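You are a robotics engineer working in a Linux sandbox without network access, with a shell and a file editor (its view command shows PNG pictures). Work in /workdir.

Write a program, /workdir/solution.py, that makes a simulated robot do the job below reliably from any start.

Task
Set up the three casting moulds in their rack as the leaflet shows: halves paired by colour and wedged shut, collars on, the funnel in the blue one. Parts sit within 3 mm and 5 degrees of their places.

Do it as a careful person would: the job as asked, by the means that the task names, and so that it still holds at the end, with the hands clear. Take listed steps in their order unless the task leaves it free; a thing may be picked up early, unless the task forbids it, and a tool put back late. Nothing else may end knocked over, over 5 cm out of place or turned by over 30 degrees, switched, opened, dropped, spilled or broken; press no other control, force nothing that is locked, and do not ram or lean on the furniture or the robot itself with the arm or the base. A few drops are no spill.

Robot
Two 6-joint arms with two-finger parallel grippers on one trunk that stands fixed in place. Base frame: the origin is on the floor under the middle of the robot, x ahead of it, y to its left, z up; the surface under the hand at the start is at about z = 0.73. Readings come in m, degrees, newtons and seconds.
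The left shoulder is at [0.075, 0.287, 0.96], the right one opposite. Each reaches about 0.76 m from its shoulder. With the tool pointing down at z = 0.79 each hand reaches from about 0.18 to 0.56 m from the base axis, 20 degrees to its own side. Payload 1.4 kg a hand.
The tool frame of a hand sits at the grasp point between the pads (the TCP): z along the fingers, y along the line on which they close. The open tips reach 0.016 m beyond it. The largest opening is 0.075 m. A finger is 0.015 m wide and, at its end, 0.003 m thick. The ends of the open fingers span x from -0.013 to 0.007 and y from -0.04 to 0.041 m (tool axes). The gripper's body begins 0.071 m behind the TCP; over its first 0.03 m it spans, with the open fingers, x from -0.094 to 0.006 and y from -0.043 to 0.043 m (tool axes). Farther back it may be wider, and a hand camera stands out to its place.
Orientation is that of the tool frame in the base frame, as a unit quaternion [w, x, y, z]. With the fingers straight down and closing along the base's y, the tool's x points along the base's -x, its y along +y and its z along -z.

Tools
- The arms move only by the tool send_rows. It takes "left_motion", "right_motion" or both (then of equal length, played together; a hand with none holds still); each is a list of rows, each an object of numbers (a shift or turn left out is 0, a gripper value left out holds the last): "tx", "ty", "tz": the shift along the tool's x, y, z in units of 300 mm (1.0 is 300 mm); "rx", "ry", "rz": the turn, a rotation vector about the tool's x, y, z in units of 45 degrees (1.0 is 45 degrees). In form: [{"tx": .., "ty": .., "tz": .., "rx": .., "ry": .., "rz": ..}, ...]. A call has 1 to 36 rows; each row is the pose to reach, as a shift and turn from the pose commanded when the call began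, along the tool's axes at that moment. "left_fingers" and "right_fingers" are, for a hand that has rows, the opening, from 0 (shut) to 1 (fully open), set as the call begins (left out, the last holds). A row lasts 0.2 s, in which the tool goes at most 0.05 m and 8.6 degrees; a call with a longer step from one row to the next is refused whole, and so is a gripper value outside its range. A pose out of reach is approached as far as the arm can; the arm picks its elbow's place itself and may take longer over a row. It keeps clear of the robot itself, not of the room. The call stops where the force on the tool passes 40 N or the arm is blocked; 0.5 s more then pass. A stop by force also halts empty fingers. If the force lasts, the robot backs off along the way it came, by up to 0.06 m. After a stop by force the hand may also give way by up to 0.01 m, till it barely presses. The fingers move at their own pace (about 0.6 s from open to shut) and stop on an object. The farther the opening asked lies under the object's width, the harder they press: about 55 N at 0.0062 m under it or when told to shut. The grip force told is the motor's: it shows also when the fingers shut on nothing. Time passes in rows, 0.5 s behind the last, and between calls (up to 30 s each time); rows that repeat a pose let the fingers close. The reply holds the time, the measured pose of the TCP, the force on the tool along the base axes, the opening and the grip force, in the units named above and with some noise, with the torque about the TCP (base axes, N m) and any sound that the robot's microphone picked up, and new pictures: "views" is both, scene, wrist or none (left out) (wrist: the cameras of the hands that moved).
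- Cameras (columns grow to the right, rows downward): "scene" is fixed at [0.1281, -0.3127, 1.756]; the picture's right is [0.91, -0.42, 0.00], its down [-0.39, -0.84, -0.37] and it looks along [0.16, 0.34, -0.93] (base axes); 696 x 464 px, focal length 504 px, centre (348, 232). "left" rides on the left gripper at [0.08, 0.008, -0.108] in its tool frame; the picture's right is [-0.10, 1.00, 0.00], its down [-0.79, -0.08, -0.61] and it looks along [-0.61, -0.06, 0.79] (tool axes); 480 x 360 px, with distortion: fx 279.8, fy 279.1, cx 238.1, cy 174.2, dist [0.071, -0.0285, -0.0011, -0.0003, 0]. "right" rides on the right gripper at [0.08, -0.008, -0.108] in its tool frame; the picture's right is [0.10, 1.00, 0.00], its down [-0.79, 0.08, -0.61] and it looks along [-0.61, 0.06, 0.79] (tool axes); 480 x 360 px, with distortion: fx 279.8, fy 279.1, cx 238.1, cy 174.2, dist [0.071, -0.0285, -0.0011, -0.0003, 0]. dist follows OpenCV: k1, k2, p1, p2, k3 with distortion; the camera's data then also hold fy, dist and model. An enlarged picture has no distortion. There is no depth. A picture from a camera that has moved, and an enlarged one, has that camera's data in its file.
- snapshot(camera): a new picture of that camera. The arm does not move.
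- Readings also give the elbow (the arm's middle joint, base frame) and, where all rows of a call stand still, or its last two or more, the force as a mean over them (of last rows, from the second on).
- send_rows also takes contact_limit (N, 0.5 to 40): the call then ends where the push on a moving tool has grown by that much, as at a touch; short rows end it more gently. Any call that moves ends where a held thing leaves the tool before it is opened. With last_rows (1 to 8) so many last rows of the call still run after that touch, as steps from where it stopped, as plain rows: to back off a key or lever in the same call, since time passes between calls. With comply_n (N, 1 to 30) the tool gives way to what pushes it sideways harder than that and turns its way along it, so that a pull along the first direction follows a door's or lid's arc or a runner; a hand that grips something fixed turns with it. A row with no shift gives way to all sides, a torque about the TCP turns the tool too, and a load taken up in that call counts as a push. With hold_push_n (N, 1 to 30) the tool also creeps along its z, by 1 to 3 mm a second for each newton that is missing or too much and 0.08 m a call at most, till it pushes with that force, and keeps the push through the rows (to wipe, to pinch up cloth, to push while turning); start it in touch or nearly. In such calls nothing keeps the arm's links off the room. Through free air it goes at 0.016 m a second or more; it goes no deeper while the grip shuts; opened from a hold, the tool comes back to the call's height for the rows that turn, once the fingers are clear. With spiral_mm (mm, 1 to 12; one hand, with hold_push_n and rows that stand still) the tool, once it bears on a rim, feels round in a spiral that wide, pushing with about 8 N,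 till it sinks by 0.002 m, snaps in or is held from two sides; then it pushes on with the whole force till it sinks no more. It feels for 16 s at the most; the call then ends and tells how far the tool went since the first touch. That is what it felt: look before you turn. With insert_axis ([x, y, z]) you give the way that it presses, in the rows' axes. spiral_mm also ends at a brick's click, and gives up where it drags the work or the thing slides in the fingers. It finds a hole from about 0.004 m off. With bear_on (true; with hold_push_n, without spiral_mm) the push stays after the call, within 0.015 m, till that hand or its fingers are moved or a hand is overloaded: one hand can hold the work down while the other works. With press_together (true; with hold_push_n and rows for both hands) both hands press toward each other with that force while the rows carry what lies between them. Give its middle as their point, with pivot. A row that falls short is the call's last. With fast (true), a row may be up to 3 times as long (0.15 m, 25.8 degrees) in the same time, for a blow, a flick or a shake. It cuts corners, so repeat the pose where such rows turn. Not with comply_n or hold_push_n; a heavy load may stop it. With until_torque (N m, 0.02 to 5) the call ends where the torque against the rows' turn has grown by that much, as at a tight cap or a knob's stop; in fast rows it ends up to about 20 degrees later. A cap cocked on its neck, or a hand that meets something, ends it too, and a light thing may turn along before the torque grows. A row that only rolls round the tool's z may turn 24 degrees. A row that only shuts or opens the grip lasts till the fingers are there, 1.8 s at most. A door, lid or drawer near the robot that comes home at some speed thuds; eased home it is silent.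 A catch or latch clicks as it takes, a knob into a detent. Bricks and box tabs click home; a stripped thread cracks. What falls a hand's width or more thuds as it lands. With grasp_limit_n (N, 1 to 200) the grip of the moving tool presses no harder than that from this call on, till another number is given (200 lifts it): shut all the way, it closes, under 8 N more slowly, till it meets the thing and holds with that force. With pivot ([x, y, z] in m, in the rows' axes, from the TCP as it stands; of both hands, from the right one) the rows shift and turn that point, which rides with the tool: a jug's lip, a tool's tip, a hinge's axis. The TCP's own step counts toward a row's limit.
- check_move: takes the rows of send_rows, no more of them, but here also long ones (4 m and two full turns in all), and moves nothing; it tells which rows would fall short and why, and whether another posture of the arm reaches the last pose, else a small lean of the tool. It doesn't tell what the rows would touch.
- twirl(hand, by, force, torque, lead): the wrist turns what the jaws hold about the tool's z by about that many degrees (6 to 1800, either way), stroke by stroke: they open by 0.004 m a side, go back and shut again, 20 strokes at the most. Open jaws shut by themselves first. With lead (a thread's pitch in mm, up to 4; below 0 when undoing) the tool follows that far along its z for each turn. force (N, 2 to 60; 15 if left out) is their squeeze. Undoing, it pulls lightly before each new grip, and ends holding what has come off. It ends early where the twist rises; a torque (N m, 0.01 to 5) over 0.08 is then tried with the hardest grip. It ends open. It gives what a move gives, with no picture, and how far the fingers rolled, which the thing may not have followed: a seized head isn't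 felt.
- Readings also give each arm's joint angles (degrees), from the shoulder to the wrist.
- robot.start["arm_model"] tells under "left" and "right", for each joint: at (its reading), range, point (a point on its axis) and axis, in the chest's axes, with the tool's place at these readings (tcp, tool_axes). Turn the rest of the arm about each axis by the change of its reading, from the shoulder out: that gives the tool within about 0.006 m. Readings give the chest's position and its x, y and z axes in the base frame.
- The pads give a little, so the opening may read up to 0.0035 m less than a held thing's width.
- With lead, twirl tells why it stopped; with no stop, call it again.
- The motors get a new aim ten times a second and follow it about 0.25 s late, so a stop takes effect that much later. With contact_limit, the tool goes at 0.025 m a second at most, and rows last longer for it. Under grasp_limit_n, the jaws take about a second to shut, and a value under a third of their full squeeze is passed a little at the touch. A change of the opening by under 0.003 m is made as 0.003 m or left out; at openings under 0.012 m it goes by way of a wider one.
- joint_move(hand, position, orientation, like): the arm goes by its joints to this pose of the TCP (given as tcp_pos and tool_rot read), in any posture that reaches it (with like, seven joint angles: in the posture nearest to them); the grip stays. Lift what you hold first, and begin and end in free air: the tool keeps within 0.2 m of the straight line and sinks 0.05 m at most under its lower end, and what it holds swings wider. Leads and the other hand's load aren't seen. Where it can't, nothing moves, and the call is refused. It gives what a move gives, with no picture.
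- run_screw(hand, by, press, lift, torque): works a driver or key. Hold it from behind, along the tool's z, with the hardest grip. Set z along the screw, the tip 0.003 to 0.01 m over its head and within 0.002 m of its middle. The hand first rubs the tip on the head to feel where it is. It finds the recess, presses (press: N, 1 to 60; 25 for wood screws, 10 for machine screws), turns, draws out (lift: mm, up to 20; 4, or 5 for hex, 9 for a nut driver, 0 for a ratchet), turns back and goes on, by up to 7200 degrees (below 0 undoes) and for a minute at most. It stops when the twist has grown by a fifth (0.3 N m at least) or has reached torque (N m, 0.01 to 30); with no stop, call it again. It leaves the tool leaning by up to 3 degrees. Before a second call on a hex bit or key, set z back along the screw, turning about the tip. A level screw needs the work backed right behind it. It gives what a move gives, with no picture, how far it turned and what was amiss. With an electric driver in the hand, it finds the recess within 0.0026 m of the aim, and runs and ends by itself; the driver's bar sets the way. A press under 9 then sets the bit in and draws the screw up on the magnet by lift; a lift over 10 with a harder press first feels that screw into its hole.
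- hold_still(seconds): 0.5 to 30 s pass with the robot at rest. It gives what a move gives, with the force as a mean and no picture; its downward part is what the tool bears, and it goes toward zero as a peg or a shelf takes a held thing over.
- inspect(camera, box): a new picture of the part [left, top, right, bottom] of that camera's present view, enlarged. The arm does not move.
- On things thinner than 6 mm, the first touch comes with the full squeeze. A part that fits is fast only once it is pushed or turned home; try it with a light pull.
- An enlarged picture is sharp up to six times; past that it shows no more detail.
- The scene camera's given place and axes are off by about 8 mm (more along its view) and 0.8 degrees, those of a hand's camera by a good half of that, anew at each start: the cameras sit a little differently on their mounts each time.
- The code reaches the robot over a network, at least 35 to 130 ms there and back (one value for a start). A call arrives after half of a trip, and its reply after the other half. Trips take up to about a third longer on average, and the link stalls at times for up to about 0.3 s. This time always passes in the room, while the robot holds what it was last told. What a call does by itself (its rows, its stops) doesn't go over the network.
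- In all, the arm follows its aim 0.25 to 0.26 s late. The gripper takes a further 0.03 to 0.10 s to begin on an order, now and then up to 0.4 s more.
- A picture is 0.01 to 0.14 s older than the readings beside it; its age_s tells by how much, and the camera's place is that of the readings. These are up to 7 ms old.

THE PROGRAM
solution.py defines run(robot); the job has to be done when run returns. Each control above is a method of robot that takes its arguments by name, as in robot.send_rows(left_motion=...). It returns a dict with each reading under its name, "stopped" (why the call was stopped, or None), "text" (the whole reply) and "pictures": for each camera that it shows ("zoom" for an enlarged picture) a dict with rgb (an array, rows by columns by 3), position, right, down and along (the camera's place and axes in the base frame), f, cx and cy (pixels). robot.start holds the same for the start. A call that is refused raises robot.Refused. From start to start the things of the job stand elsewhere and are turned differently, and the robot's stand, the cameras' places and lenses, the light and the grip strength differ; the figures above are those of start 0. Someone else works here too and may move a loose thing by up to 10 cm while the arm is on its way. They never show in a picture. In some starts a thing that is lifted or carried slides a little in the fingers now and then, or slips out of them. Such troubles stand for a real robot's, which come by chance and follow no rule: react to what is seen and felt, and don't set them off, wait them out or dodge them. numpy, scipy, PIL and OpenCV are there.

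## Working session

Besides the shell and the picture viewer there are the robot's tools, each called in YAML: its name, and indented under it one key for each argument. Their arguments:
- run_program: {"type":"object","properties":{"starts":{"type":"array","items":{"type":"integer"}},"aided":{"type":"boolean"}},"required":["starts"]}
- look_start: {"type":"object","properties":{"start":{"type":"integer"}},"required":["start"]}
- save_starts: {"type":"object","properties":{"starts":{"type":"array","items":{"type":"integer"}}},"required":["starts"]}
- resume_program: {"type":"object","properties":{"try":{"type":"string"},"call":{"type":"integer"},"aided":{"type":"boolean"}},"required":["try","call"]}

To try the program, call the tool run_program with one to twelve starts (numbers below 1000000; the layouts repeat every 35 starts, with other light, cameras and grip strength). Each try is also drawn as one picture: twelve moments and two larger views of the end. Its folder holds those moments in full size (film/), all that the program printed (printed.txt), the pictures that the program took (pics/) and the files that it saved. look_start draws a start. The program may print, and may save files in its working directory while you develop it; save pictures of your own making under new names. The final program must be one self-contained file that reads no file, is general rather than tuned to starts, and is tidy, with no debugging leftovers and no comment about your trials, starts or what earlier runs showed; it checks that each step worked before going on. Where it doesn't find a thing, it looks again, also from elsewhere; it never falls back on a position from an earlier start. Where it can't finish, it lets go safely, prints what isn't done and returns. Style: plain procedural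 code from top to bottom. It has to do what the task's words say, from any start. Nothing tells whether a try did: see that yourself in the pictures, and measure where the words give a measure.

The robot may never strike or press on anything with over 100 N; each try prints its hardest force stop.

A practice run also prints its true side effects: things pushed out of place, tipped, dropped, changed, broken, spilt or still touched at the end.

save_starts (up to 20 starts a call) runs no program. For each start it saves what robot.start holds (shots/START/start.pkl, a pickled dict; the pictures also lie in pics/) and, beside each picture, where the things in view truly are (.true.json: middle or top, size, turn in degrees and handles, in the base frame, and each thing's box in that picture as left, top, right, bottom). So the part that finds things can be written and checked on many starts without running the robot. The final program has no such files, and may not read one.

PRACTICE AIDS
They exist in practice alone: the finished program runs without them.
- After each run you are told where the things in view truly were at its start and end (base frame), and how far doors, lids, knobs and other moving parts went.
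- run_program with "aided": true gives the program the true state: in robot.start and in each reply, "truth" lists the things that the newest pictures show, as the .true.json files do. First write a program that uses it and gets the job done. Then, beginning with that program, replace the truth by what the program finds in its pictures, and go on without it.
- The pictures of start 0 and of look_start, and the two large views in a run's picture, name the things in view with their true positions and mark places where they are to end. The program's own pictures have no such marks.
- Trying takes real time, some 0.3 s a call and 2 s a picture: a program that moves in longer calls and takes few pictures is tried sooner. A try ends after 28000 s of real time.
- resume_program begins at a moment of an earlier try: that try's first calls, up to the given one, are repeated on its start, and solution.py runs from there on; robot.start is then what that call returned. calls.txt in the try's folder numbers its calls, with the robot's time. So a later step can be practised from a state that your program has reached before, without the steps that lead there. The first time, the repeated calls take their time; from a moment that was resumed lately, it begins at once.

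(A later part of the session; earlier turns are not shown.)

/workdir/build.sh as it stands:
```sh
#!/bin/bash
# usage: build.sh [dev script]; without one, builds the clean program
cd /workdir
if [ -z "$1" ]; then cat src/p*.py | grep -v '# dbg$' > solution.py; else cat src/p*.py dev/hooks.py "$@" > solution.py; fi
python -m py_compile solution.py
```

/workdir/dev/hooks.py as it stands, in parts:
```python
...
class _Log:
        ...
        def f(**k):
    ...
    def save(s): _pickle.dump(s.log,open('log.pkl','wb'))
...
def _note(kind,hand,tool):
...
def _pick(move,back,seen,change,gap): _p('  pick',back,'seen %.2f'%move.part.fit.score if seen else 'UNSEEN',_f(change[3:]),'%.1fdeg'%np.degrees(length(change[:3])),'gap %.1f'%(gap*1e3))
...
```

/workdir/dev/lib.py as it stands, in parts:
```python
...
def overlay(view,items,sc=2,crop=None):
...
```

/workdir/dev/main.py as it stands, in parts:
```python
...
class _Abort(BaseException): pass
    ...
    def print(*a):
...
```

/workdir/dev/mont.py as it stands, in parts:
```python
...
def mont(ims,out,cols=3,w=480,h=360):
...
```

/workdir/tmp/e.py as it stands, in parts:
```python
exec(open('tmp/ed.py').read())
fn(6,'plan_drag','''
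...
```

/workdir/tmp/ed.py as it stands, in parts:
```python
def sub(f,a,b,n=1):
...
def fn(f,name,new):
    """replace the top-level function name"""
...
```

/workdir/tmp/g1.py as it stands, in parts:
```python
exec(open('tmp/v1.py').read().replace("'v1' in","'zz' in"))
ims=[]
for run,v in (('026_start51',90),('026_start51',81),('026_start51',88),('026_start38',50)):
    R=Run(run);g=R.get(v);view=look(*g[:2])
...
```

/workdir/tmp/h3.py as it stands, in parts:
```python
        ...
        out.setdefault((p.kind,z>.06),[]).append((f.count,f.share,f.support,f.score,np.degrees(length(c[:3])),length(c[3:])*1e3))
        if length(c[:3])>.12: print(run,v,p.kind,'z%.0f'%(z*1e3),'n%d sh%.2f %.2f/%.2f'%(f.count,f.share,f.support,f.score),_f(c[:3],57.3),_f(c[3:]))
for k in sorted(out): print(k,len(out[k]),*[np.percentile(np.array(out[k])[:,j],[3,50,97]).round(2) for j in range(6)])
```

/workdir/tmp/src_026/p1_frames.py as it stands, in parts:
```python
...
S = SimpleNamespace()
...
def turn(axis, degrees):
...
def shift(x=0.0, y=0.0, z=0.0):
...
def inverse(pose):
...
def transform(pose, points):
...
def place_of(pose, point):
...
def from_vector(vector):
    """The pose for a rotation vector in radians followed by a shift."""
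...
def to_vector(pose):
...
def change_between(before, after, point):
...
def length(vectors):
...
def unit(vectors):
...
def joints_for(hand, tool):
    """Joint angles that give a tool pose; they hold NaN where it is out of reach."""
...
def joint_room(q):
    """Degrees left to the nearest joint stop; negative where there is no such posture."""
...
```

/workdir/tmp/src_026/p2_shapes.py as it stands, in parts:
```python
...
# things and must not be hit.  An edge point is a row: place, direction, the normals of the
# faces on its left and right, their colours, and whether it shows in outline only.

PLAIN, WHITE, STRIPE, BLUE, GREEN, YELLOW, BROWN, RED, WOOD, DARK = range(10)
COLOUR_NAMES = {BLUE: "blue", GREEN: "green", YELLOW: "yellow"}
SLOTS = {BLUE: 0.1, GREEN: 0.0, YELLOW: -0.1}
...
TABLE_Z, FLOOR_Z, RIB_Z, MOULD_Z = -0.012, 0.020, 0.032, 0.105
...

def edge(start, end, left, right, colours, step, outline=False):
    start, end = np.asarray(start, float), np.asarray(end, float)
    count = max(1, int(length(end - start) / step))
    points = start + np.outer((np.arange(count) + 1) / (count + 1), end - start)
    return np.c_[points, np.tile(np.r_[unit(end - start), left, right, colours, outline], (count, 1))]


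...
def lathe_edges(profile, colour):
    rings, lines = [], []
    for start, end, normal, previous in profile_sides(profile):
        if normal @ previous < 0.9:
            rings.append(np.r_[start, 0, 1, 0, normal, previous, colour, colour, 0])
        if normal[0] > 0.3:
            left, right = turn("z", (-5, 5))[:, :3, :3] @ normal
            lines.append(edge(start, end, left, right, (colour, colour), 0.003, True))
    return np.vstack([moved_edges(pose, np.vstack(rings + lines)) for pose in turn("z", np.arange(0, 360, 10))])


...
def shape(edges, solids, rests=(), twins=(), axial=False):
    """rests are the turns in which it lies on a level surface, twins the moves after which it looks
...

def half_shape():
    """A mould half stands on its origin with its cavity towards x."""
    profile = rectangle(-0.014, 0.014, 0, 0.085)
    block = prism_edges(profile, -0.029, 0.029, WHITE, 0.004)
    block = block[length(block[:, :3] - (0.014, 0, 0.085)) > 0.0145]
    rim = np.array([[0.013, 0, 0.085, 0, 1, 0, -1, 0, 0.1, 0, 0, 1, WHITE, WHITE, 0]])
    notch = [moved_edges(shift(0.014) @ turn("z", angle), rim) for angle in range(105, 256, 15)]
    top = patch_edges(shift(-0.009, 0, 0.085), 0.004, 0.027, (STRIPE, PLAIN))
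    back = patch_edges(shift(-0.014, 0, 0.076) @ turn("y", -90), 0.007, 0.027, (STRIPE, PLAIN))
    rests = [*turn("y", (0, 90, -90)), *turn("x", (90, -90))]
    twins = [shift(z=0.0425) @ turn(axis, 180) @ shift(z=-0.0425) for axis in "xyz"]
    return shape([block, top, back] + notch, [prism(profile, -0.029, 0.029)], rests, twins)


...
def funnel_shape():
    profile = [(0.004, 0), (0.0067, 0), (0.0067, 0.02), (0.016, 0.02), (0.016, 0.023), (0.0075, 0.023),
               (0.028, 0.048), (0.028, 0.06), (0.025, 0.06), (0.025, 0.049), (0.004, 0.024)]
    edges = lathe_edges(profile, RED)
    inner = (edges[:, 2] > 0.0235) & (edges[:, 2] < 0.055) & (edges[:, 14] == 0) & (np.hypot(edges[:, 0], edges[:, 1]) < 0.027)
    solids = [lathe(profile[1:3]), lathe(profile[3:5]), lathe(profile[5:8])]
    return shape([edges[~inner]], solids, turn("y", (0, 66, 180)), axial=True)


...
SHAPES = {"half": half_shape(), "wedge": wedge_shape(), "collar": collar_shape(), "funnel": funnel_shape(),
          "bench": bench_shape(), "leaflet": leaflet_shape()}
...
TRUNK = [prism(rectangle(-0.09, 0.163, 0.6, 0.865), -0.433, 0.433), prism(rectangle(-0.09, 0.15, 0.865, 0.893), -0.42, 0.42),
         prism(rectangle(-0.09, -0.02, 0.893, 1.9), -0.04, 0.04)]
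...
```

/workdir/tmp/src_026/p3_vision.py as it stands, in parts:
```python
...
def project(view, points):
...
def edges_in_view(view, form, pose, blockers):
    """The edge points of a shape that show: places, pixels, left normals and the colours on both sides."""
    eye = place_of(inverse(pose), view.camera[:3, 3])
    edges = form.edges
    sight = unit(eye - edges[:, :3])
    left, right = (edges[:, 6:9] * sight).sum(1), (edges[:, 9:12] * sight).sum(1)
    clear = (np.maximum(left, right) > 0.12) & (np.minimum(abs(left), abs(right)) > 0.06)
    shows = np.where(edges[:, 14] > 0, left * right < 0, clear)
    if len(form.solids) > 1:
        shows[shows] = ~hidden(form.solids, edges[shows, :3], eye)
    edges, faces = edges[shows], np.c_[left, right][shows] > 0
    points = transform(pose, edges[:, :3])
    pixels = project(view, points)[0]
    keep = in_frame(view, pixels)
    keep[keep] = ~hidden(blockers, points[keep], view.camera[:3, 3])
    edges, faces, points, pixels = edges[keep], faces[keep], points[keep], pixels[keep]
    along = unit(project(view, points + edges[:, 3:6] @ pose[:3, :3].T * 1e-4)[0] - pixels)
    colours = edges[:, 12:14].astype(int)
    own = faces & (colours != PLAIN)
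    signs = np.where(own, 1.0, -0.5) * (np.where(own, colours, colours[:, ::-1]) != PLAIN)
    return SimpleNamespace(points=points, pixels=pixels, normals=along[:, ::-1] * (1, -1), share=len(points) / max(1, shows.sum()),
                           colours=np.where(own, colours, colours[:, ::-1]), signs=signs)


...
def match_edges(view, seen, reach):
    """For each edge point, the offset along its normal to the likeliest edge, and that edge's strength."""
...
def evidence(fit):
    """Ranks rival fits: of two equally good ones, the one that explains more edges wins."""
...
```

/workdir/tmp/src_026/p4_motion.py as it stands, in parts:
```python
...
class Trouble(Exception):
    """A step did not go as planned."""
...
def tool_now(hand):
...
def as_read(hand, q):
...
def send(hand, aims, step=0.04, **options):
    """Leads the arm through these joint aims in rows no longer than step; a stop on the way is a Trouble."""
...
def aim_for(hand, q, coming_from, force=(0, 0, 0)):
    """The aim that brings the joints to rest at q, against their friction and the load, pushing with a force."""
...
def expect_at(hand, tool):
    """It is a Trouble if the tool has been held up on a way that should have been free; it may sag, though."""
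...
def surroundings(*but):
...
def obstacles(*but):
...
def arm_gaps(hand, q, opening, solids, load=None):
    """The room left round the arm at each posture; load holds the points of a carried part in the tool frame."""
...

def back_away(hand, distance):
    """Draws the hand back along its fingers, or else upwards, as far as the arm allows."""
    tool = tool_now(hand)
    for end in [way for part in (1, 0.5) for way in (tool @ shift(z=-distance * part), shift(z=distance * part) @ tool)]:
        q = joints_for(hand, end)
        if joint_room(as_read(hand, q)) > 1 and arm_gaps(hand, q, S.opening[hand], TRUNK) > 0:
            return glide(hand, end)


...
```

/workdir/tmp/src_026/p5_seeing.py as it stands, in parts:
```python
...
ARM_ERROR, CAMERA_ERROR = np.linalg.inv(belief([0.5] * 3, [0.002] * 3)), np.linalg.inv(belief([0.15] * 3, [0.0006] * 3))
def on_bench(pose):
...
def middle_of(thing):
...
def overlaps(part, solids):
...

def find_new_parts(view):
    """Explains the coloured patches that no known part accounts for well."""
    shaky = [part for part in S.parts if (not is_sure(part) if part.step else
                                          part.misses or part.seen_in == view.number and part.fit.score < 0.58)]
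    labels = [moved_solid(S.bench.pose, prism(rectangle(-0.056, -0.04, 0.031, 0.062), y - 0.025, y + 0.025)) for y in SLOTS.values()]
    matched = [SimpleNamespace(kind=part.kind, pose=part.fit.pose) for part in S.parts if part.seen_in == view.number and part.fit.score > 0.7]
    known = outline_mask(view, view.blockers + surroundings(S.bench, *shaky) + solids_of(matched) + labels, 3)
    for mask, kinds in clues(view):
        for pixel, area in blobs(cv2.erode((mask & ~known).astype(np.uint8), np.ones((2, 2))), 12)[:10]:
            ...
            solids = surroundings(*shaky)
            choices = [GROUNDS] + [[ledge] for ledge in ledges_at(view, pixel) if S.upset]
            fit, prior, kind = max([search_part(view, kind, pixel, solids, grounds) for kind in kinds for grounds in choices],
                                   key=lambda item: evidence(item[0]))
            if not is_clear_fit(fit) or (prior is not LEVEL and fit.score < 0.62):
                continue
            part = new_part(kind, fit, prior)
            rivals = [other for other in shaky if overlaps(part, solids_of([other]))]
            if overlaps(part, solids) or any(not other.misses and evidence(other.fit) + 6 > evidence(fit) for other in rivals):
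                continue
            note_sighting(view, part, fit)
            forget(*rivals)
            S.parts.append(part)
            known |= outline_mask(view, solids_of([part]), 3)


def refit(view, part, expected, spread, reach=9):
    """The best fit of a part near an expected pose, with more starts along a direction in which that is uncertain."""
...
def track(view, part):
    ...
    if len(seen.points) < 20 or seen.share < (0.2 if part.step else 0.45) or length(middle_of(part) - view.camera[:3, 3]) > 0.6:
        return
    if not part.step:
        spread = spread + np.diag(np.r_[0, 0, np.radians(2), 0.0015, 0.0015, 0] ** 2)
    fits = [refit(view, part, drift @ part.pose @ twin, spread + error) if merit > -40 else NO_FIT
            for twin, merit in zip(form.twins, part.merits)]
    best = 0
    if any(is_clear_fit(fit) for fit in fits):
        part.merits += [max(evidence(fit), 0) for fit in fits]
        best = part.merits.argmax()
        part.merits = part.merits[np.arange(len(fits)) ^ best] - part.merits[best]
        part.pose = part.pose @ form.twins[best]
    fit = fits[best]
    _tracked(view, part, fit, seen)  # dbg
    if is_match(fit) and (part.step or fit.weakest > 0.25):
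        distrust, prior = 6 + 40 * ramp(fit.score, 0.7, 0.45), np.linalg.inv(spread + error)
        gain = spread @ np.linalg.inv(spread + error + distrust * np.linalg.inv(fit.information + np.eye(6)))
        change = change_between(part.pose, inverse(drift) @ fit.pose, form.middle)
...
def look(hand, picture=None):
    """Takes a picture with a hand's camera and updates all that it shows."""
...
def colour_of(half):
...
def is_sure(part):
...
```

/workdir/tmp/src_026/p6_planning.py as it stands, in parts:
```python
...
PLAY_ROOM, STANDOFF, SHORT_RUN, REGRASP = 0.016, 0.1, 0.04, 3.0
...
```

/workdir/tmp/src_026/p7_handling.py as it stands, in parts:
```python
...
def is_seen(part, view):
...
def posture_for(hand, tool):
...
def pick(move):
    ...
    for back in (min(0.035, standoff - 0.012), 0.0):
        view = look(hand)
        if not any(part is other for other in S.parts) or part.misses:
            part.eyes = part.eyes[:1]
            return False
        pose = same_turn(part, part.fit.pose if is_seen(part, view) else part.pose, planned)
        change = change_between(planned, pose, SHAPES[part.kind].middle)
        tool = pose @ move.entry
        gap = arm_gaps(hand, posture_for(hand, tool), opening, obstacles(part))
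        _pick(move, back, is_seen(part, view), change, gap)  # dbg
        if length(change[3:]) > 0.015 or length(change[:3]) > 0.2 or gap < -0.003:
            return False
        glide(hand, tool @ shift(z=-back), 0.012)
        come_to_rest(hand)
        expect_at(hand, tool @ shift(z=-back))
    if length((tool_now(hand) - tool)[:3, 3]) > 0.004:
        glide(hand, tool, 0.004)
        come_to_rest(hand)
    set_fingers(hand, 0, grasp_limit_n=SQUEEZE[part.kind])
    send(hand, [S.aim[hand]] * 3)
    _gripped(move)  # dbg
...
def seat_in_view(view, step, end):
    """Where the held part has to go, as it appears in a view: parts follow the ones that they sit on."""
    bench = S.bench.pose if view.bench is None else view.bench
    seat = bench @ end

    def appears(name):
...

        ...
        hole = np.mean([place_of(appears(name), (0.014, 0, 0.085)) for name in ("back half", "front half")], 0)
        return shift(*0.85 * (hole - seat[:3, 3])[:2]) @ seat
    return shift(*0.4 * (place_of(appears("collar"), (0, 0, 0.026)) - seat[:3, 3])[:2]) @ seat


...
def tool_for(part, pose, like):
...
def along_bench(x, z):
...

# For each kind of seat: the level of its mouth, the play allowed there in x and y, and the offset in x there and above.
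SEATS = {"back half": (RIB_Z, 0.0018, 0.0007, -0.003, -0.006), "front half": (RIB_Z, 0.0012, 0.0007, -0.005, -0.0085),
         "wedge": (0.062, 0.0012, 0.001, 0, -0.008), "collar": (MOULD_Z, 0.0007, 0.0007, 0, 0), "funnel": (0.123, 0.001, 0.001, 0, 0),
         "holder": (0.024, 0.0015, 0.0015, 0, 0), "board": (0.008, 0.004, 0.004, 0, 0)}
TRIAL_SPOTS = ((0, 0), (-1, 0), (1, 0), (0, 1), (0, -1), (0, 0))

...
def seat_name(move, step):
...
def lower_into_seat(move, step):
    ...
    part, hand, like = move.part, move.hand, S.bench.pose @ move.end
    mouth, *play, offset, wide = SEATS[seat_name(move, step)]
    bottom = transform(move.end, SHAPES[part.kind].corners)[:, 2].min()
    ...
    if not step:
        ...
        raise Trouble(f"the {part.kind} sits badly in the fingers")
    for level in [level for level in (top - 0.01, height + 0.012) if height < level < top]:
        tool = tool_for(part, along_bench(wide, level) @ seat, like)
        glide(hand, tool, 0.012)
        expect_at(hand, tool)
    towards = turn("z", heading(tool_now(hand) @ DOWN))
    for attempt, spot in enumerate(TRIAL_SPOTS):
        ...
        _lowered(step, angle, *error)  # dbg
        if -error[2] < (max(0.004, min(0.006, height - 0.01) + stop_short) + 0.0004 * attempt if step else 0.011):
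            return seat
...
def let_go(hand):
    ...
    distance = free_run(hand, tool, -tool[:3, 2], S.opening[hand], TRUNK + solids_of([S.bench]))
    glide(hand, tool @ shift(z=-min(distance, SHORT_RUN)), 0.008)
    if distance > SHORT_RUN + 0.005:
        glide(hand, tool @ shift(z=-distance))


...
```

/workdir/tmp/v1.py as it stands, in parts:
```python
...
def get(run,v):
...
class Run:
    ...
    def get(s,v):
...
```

View /workdir/tmp/a.png

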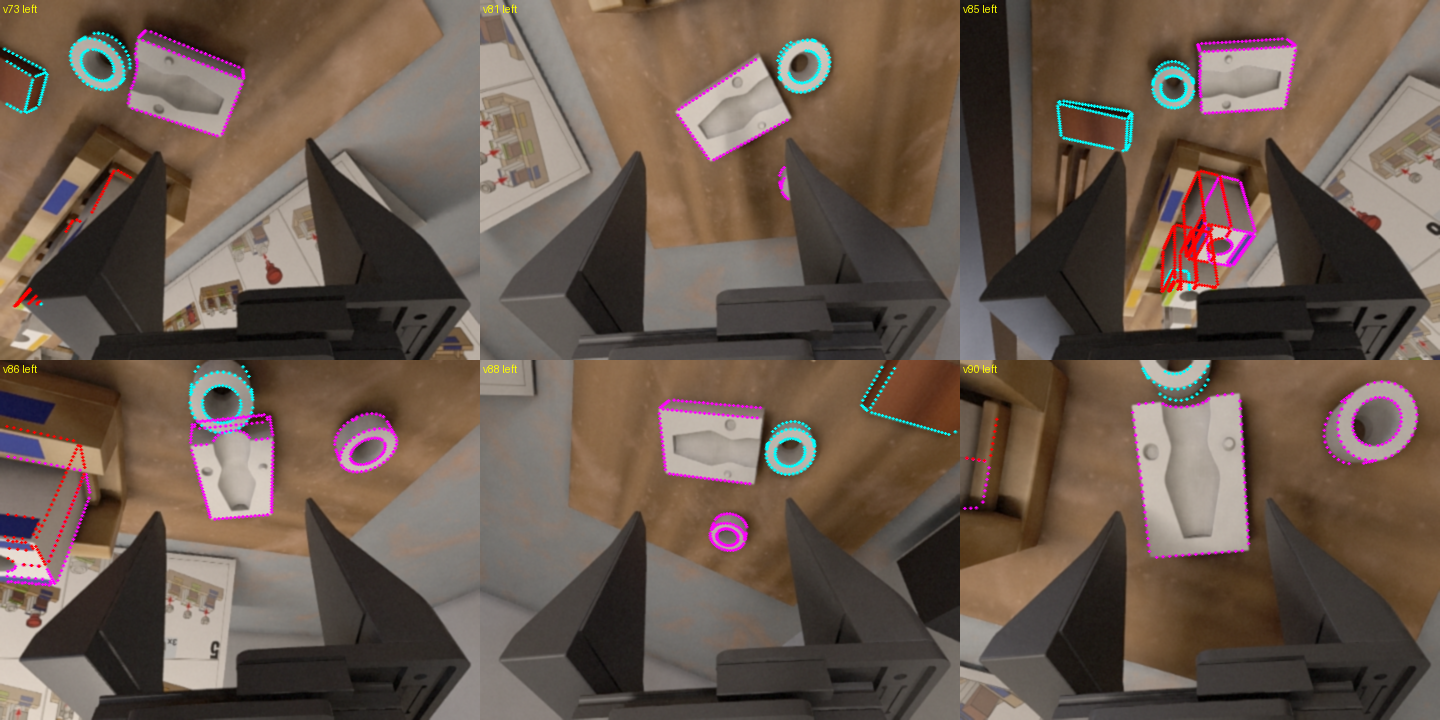

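```bash
cd /workdir && cat > tmp/g2.py <<'E'
exec(open('tmp/v1.py').read().replace("'v1' in","'zz' in"))
R=Run('026_start51');ims=[]
for v in (70,72,79,74,83,89):
    g=R.get(v);view=look(*g[:2]);p=[p for p in S.parts if p.kind=='half' and not p.step][0]
    u=project(view,middle_of(p)[None])[0][0].astype(int);x0,y0=np.clip(u-(80,60),0,(320,240))
    ims.append((f'v{v} s{p.fit.score:.2f} sup{p.fit.support:.2f} t{p.fit.tint:.2f}',overlay(view,[(SHAPES['half'],p.fit.pose)],3,(x0,y0,x0+160,y0+120))))
mont(ims,'tmp/a.png',3)
E
python tmp/g2.py
```

```text
(no output)
```

View /workdir/tmp/a.png

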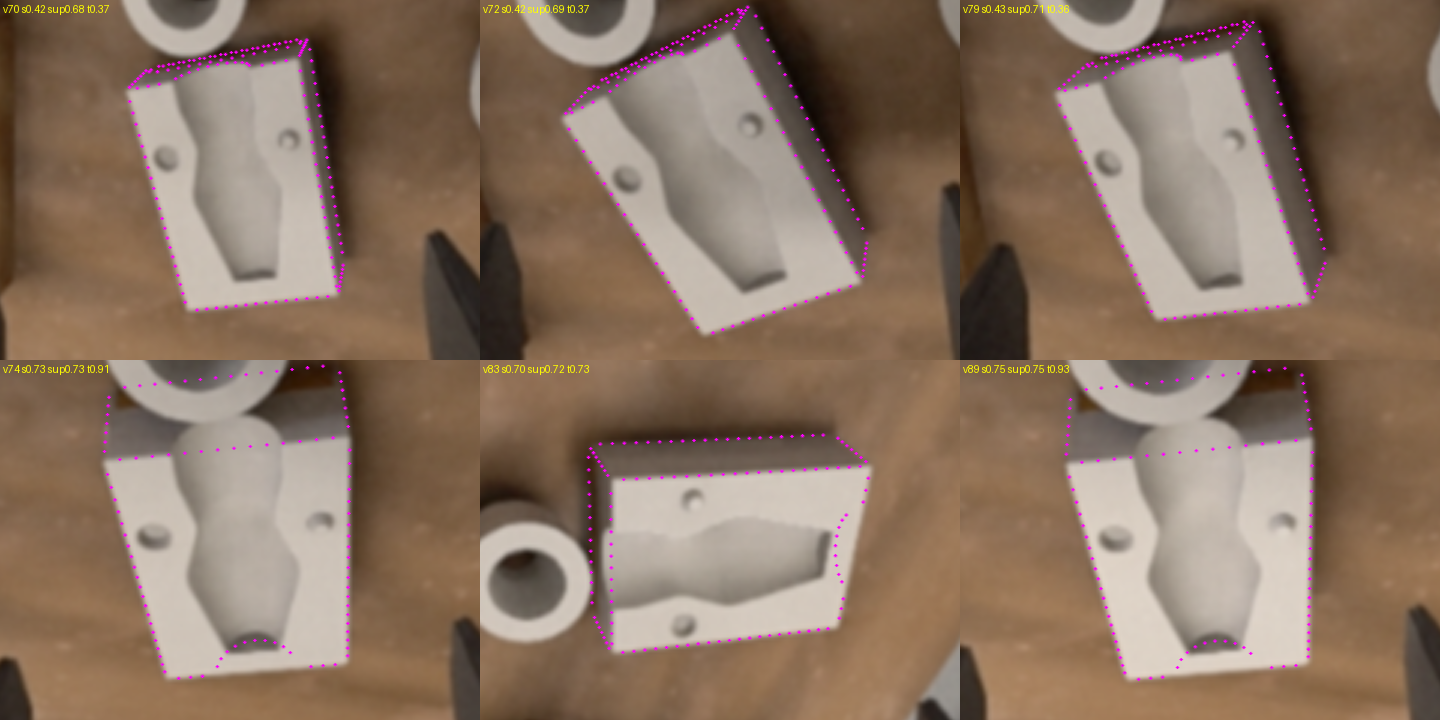

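```bash
cd /workdir && cat > tmp/e1.py <<'E'
exec(open('tmp/ed.py').read())
sub(2,'''# faces on its left and right, their colours, and whether it shows in outline only.
''','''# faces on its left and right, their colours, and when it shows: always, in outline or face-on.
''')
sub(2,'''COLOUR_NAMES =''','''ALWAYS, IN_OUTLINE, FACE_ON = range(3)
COLOUR_NAMES =''')
sub(2,"def edge(start, end, left, right, colours, step, outline=False):","def edge(start, end, left, right, colours, step, shows=ALWAYS):")
sub(2,"left, right, colours, outline]","left, right, colours, shows]")
sub(2,"normal, previous, colour, colour, 0])","normal, previous, colour, colour, ALWAYS])")
sub(2,"(colour, colour), 0.003, True))","(colour, colour), 0.003, IN_OUTLINE))")
sub(2,"0, 0, 1, WHITE, WHITE, 0]])","0, 0, 1, WHITE, WHITE, ALWAYS]])")
sub(2,"(edges[:, 14] == 0)","(edges[:, 14] == ALWAYS)")
sub(2,'''def half_shape():''','''def cavity_edges():
    """What all moulds show on their inner face: the mouth, the bottom of the cavity and the two keys."""
    lines = [((y, 0.075), (y, 0.085)) for y in (-0.013, 0.013)] + [((-0.007, 0.0095), (0.007, 0.0095))]
    circle = turn("z", np.arange(0, 361, 36))[:, :2, 0]
    for y, radius in ((-0.0215, 0.0043), (0.0215, 0.0035)):
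        lines += zip((y, 0.06) + radius * circle[:-1], (y, 0.06) + radius * circle[1:])
    return np.vstack([edge((0.014, *a), (0.014, *b), (1, 0, 0), (1, 0, 0), (PLAIN, PLAIN), 0.002, FACE_ON) for a, b in lines])


def half_shape():''')
sub(2,"shape([block, top, back] + notch,","shape([block, top, back, cavity_edges()] + notch,")
sub(3,'''    shows = np.where(edges[:, 14] > 0, left * right < 0, clear)
''','''    shows = np.choose(edges[:, 14].astype(int), [clear, left * right < 0, left > 0.6])
''')
E
python tmp/e1.py; cat > tmp/g3.py <<'E'
# support of the cavity features by colour, and rectified faces
exec(open('tmp/v1.py').read().replace("'v1' in","'zz' in"))
C=SimpleNamespace(**vars(SHAPES['half']));ce=cavity_edges();res={};ims={}
for run in ('026_start51','026_start38','026_start36','026_start52','026_start61'):
    R=Run(run)
    for v in range(8,min(len(R.st),75),2):
        g=R.get(v)
        if not g: continue
        view=look(*g[:2])
        for p in S.parts:
            if p.kind=='half' and p is not S.held and is_seen(p,view) and colour_of(p) and p.fit.score>.6:
                C.edges=ce;seen=edges_in_view(view,C,p.fit.pose,view.blockers+surroundings(p))
                if len(seen.points)<30: continue
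                o,s=match_edges(view,seen,2);b=np.sqrt(s)*np.exp(-(o/.9)**2);L=transform(inverse(p.fit.pose),seen.points)
                grp=[L[:,2]>.07,L[:,2]<.02,(abs(L[:,2]-.06)<.006)&(L[:,1]<0),(abs(L[:,2]-.06)<.006)&(L[:,1]>0)]
                d=length(middle_of(p)-view.camera[:3,3]);cs=unit(place_of(inverse(p.fit.pose),view.camera[:3,3])-(.014,0,.04))[0]
                res.setdefault(colour_of(p),[]).append([d,cs,p.fit.support]+[b[k].mean() if k.any() else np.nan for k in grp])
                Z,Y=np.mgrid[0.09:-0.005:-0.0002,-0.035:0.035:0.0002];P=np.c_[0*Y.ravel()+.014,Y.ravel(),Z.ravel()]
                u=project(view,transform(p.fit.pose,P))[0].reshape(*Y.shape,2).astype(np.float32)
                im=cv2.remap(view.smooth,u,None,cv2.INTER_CUBIC);lo,hi=np.percentile(im[40:-40,40:-40],(1,99));im=np.clip((im-lo)/(hi-lo)*255,0,255).astype(np.uint8).copy()
                for _,y,z in ce[:,:3]: cv2.circle(im,(int((y*1e3+35)*5),int((90-z*1e3)*5)),1,(255,0,0),-1)
                ims.setdefault(colour_of(p),[]).append((d/cs,im))
for c,r in res.items(): print(COLOUR_NAMES[c],len(r),np.nanmean(r,0).round(2))
Image.fromarray(np.hstack([sorted(l,key=lambda x:x[0])[0][1] for l in ims.values()])).save('tmp/a.png')
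E
time python tmp/g3.py
```

```text
blue 7 [0.31 0.73 0.74 0.69  nan 0.66 0.49]
green 17 [0.26 0.71 0.74 0.73 0.29 0.6  0.55]
yellow 11 [0.26 0.67 0.76 0.61 0.19 0.6  0.44]/workdir/tmp/g3.py:23: RuntimeWarning: Mean of empty slice
  for c,r in res.items(): print(COLOUR_NAMES[c],len(r),np.nanmean(r,0).round(2))

real	2m38.440s
user	2m47.022s
sys	0m0.783s
```

View /workdir/tmp/a.png

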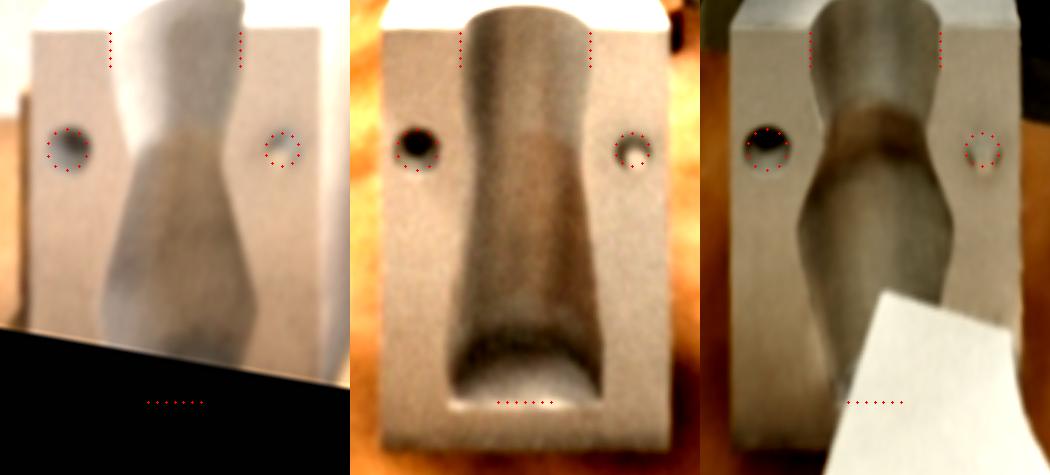

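```bash
cd /workdir && cat > tmp/e2.py <<'E'
exec(open('tmp/ed.py').read())
sub(2,"((-0.007, 0.0095), (0.007, 0.0095))","((-0.007, 0.008), (0.007, 0.008))")
sub(5,"        part.merits += [max(evidence(fit), 0) for fit in fits]\n","        part.merits += [max(0, ((fit.score + 2 * fit.support) / 3 - 0.4) * fit.count) for fit in fits]\n")
sub(5,'''            if overlaps(part, solids) or any(not other.misses and evidence(other.fit) + 6 > evidence(fit) for other in rivals):
                continue
''','''            if overlaps(part, solids) or any(holds_its_own(other, part, fit) for other in rivals):
                continue
''')
sub(5,'''def find_new_parts(view):''','''def holds_its_own(known, rival, fit):
    """Whether a known part stands against a new fit; between its look-alike poses only its merits decide."""
    middle = SHAPES[known.kind].middle
    changes = [change_between(known.pose @ twin, rival.pose, middle) for twin in SHAPES[known.kind].twins[1:]]
    alike = known.kind == rival.kind and any(length(change[:3]) < 0.1 and length(change[3:]) < 0.005 for change in changes)
    return not known.misses and (alike or evidence(known.fit) + 6 > evidence(fit))


def find_new_parts(view):''')
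# pick
sub(7,'''        gap = arm_gaps(hand, posture_for(hand, tool), opening, obstacles(part))
        _pick(move, back, is_seen(part, view), change, gap)  # dbg
        if length(change[3:]) > 0.015 or length(change[:3]) > 0.2 or gap < -0.003:
            return False
''','''        q = joints_for(hand, np.array([tool, tool @ shift(z=-back)]))
        gap = arm_gaps(hand, q[0], opening, obstacles(part)) if joint_room(as_read(hand, q)).min() > 0.5 else -1.0
        _pick(move, back, is_seen(part, view), change, gap)  # dbg
        if length(change[3:]) > 0.015 or length(change[:3]) > 0.2 or gap < -0.003:
            return False
''')
fn(4,'back_away','''
def back_away(hand, distance, step=0.02):
    """Draws the hand back along its fingers, or else upwards, as far as the arm allows."""
    tool = tool_now(hand)
    for end in [way for part in (1, 0.5) for way in (tool @ shift(z=-distance * part), shift(z=distance * part) @ tool)]:
        path = straight_path(hand, end)
        if joint_room(as_read(hand, path[1:])).min() > 0.5 and arm_gaps(hand, path[-1], S.opening[hand], TRUNK) > 0:
            return glide(hand, end, step)
''')
fn(4,'glide','''
def straight_path(hand, tool):
    """The postures on the straight line from the present pose to a tool pose."""
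    start = tool_now(hand)
    move = to_vector(inverse(start) @ tool)
    parts = np.linspace(0, 1, 2 + int(length(move[3:]) / 0.018))
    return joints_for(hand, np.array([start @ from_vector(move * part) for part in parts]))


def glide(hand, tool, step=0.02, force=(0, 0, 0)):
    """Moves the tool along a straight line, pushing with a force."""
    path = straight_path(hand, tool)
    if joint_room(as_read(hand, path[1:])).min() < 0:
        raise Trouble(f"the {hand} arm cannot follow a straight line here")
    send(hand, aim_for(hand, path[1:], path[:-1], force), step)
    _note("glide", hand, tool)  # dbg
''')
sub(7,'''    glide(hand, tool @ shift(z=-min(distance, SHORT_RUN)), 0.008)
    if distance > SHORT_RUN + 0.005:
        glide(hand, tool @ shift(z=-distance))
''','''    back_away(hand, min(distance, SHORT_RUN), 0.008)
    if distance > SHORT_RUN + 0.005:
        glide(hand, tool @ shift(z=-distance))
''')
# collar bias
sub(7,'''        return shift(*0.85 * (hole - seat[:3, 3])[:2]) @ seat
''','''        too_far = 0.0034 * unit(seat[:3, 3] - view.camera[:3, 3])
        return shift(*(0.85 * (hole - seat[:3, 3]) + too_far)[:2]) @ seat
''')
sub(7,'''    """Where the held part has to go, as it appears in a view: parts follow the ones that they sit on."""''',
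'''    """Where the held part has to go, as it appears in a view: parts follow the ones that they sit on.
    The rounded edges of a collar make it look smaller than it is, and so farther away."""''')
sub(7,"TRIAL_SPOTS = ((0, 0), (-1, 0), (1, 0), (0, 1), (0, -1), (0, 0))","TRIAL_SPOTS = ((0, 0), (1, 0), (-1, 0), (0, 1), (0, -1), (2, 0), (-2, 0), (0, 0))")
sub(7,"+ 0.0004 * attempt if step","+ 0.0003 * attempt if step")
sub(7,'''# For each kind of seat: the level of its mouth, the play allowed there in x and y, and the offset in x there and above.
SEATS = {"back half": (RIB_Z, 0.0018, 0.0007, -0.003, -0.006), "front half": (RIB_Z, 0.0012, 0.0007, -0.005, -0.0085),
         "wedge": (0.062, 0.0012, 0.001, 0, -0.008), "collar": (MOULD_Z, 0.0007, 0.0007, 0, 0), "funnel": (0.123, 0.001, 0.001, 0, 0),
         "holder": (0.024, 0.0015, 0.0015, 0, 0), "board": (0.008, 0.004, 0.004, 0, 0)}''',
'''# For each kind of seat: the level of its mouth, the play allowed there in x and y, and the offsets
# in x that keep the part off its neighbours: at the mouth, a little above it and high above it.
SEATS = {
    "back half": (RIB_Z, (0.0018, 0.0007), (-0.003, -0.006, -0.006)),
    "front half": (RIB_Z, (0.0012, 0.0007), (-0.005, -0.006, -0.0085)),
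    "wedge": (0.062, (0.0012, 0.001), (0, -0.008, -0.008)),
    "collar": (MOULD_Z, (0.0007, 0.0007), (0, 0, 0)),
    "funnel": (0.123, (0.001, 0.001), (0, 0, 0)),
    "holder": (0.024, (0.0015, 0.0015), (0, 0, 0)),
    "board": (0.008, (0.004, 0.004), (0, 0, 0)),
}''')
sub(7,"    mouth, *play, offset, wide = SEATS[seat_name(move, step)]","    mouth, play, (offset, narrow, wide) = SEATS[seat_name(move, step)]")
sub(7,'''    for level in [level for level in (top - 0.01, height + 0.012) if height < level < top]:
        tool = tool_for(part, along_bench(wide, level) @ seat, like)
        glide(hand, tool, 0.012)
        expect_at(hand, tool)
''','''    for aside, level in ((wide, top - 0.01), (narrow, height + 0.012)):
        if height < level < top:
            tool = tool_for(part, along_bench(aside, level) @ seat, like)
            glide(hand, tool, 0.012)
            expect_at(hand, tool)
''')
E
python tmp/e2.py; cat > tmp/g4.py <<'E'
exec(open('tmp/v1.py').read().replace("'v1' in","'zz' in"))
R=Run('026_start51');F=SHAPES['half']
g=R.get(90);view=look(*g[:2]);P=[p for p in S.parts if p.kind=='half' and not p.step][0];T=on_bench(P.pose)
for v in range(69,91):
    g=R.get(v);view=look(*g[:2]);p=[p for p in S.parts if p.kind=='half' and not p.step][0]
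    pose=max([p.pose@t for t in F.twins],key=lambda x:np.trace(x[:3,:3].T@(S.bench.pose@T)[:3,:3]))
    fits=[refit(view,p,pose@t,p.spread+ARM_ERROR) for t in F.twins]
    print(v,[round(((f.score+2*f.support)/3-.4)*f.count) for f in fits],[round(evidence(f)) for f in fits],'%.2f %.2f'%(fits[0].score,fits[0].support))
E
python tmp/g4.py; cat tmp/c3.py
```

```text
69 [61, 30, 30, 36] [61, 30, 13, 19] 0.90 0.90
70 [38, 17, 22, 18] [4, 17, 2, -7] 0.42 0.68
71 [70, 32, 32, 36] [70, 32, 12, 15] 0.89 0.89
72 [37, 20, 22, 22] [3, 20, 0, -5] 0.42 0.68
73 [68, 31, 30, 34] [68, 31, 8, 12] 0.87 0.87
74 [46, 16, 21, 13] [23, 16, 6, -5] 0.56 0.80
exec(open('tmp/v1.py').read().replace("'v1' in","'zz' in"))
D=pickle.load(open('tmp/h1.pkl','rb'))+pickle.load(open('tmp/h2.pkl','rb'));RR={}
def views(kind,n=40):
    d=[x for x in D if x[2]==kind];d=d[::max(1,len(d)//n)]
    for run,v,k,true in d:
        if run not in RR: RR.clear();RR[run]=Run(run)
        g=RR[run].get(v);view=take_view(*g[:2]);yield run,view,S.held.pose.copy(),true,surroundings(S.held)
def test(V,form):
    E=[]
    for run,view,pose,true,bl in V:
        for it in range(2):
            fit=fit_shape(view,form,pose,belief((1,3,1),(.003,.001,.003),view.tool),bl,(6,4,3,2,2),pose);pose=fit.pose if fit.count else pose
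        s=unit(true-view.camera[:3,3]);r=unit(np.cross(view.camera[:3,1],s));d=np.cross(s,r)
        E.append(np.r_[1e3*np.array([s,r,d])@(place_of(pose,form.middle)-true),fit.support])
    E=np.array(E);return 'n%d depth %.1f±%.1f right %.1f±%.1f down %.1f±%.1f support %.3f'%(len(E),*np.c_[np.median(E[:,:3],0),E[:,:3].std(0)].ravel(),E[:,3].mean())
if 'c3' in sys.argv[0]:
    for kind in sys.argv[1:]: print(kind,test(list(views(kind)),SHAPES[kind]),flush=True)Traceback (most recent call last):
  File "/workdir/tmp/g4.py", line 5, in <module>
    g=R.get(v);view=look(*g[:2]);p=[p for p in S.parts if p.kind=='half' and not p.step][0]
                                   ~~~~~~~~~~~~~~~~~~~~~~~~~~~~~~~~~~~~~~~~~~~~~~~~~~~~~^^^
IndexError: list index out of range
```

```bash
cd /workdir && cat > tmp/g4.py <<'E'
exec(open('tmp/v1.py').read().replace("'v1' in","'zz' in"))
R=Run('026_start51');F=SHAPES['half']
for first in (69,74,79,83):
  keep=[];out=[]
  for v in range(first,min(first+9,91)):
    g=R.get(v);S.parts=[p for p in S.parts if p.kind!='half' or p.step]+keep
    view=look(*g[:2]);keep=[p for p in S.parts if p.kind=='half' and not p.step]
    out.append(' '.join('%s%s%s'%('ok' if p.pose[0,2]<-.8 and p.pose[2,0]>.9 else 'BAD',p.merits[1:].max().round(),'S'*is_sure(p)) for p in keep) or '-')
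  print(first,out,flush=True)
E
python tmp/g4.py; python tmp/c3.py half
```

```text
half n56 depth -1.0±1.3 right 0.2±0.6 down 1.2±0.9 support 0.774Traceback (most recent call last):
  File "/workdir/tmp/g4.py", line 8, in <module>
    out.append(' '.join('%s%s%s'%('ok' if p.pose[0,2]<-.8 and p.pose[2,0]>.9 else 'BAD',p.merits[1:].max().round(),'S'*is_sure(p)) for p in keep) or '-')
               ~~~~~~~~^^^^^^^^^^^^^^^^^^^^^^^^^^^^^^^^^^^^^^^^^^^^^^^^^^^^^^^^^^^^^^^^^^^^^^^^^^^^^^^^^^^^^^^^^^^^^^^^^^^^^^^^^^^^^^^^^^^^^^^^^^
  File "/workdir/tmp/g4.py", line 8, in <genexpr>
    out.append(' '.join('%s%s%s'%('ok' if p.pose[0,2]<-.8 and p.pose[2,0]>.9 else 'BAD',p.merits[1:].max().round(),'S'*is_sure(p)) for p in keep) or '-')
                                                                                                                   ~~~^~~~~~~~~~~
TypeError: can't multiply sequence by non-int of type 'numpy.bool'
```

```bash
cd /workdir && sed -i "s/'S'\*is_sure(p)/'S'*int(is_sure(p))/" tmp/g4.py && python tmp/g4.py
```

```text
69 ['ok0.0', 'ok0.0', 'ok-35.0S', 'ok-35.0S', 'ok-68.0S', 'ok-114.0S', 'ok-114.0S', 'ok-168.0S', 'ok-168.0S']
74 ['ok0.0', 'ok0.0', 'ok-28.0S', 'ok-28.0S', 'ok-56.0S', 'ok-56.0S', 'ok-56.0S', 'ok-96.0S', 'ok-141.0S']
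79 ['-', '-', 'ok0.0', 'ok-22.0S', 'ok-22.0S', 'ok-60.0S', 'ok-124.0S', 'ok-170.0S', 'ok-213.0S']
83 ['-', 'ok0.0', 'ok-36.0S', 'ok-60.0S', 'ok-104.0S', 'ok-160.0S', 'ok-206.0S', 'ok-253.0S']
```

```bash
cd /workdir && ls runs | tr '\n' ' '; ./build.sh dev/main.py
```

```text
002_start1 004_start8 005_start0 006_start0 007_start0 008_start10 008_start17 008_start18 008_start25 008_start4 008_start6 009_start10 009_start18 009_start4 009_start6 010_start0 010_start2 011_start0 011_start10 011_start18 012_start16 012_start24 012_start26 012_start60 012_start68 012_start8 013_start0 014_start0 014_start2 015_start0 015_start2 016_start0 016_start1 016_start10 016_start4 016_start6 016_start8 017_start0 018_start0 019_start6 020_start6 021_start1 021_start14 021_start16 021_start23 021_start24 021_start8 022_start10 022_start17 022_start18 022_start25 022_start26 022_start28 022_start34 022_start6 023_start26 024_start17 025_start17 026_start36 026_start38 026_start40 026_start42 026_start51 026_start52 026_start54 026_start61 
```

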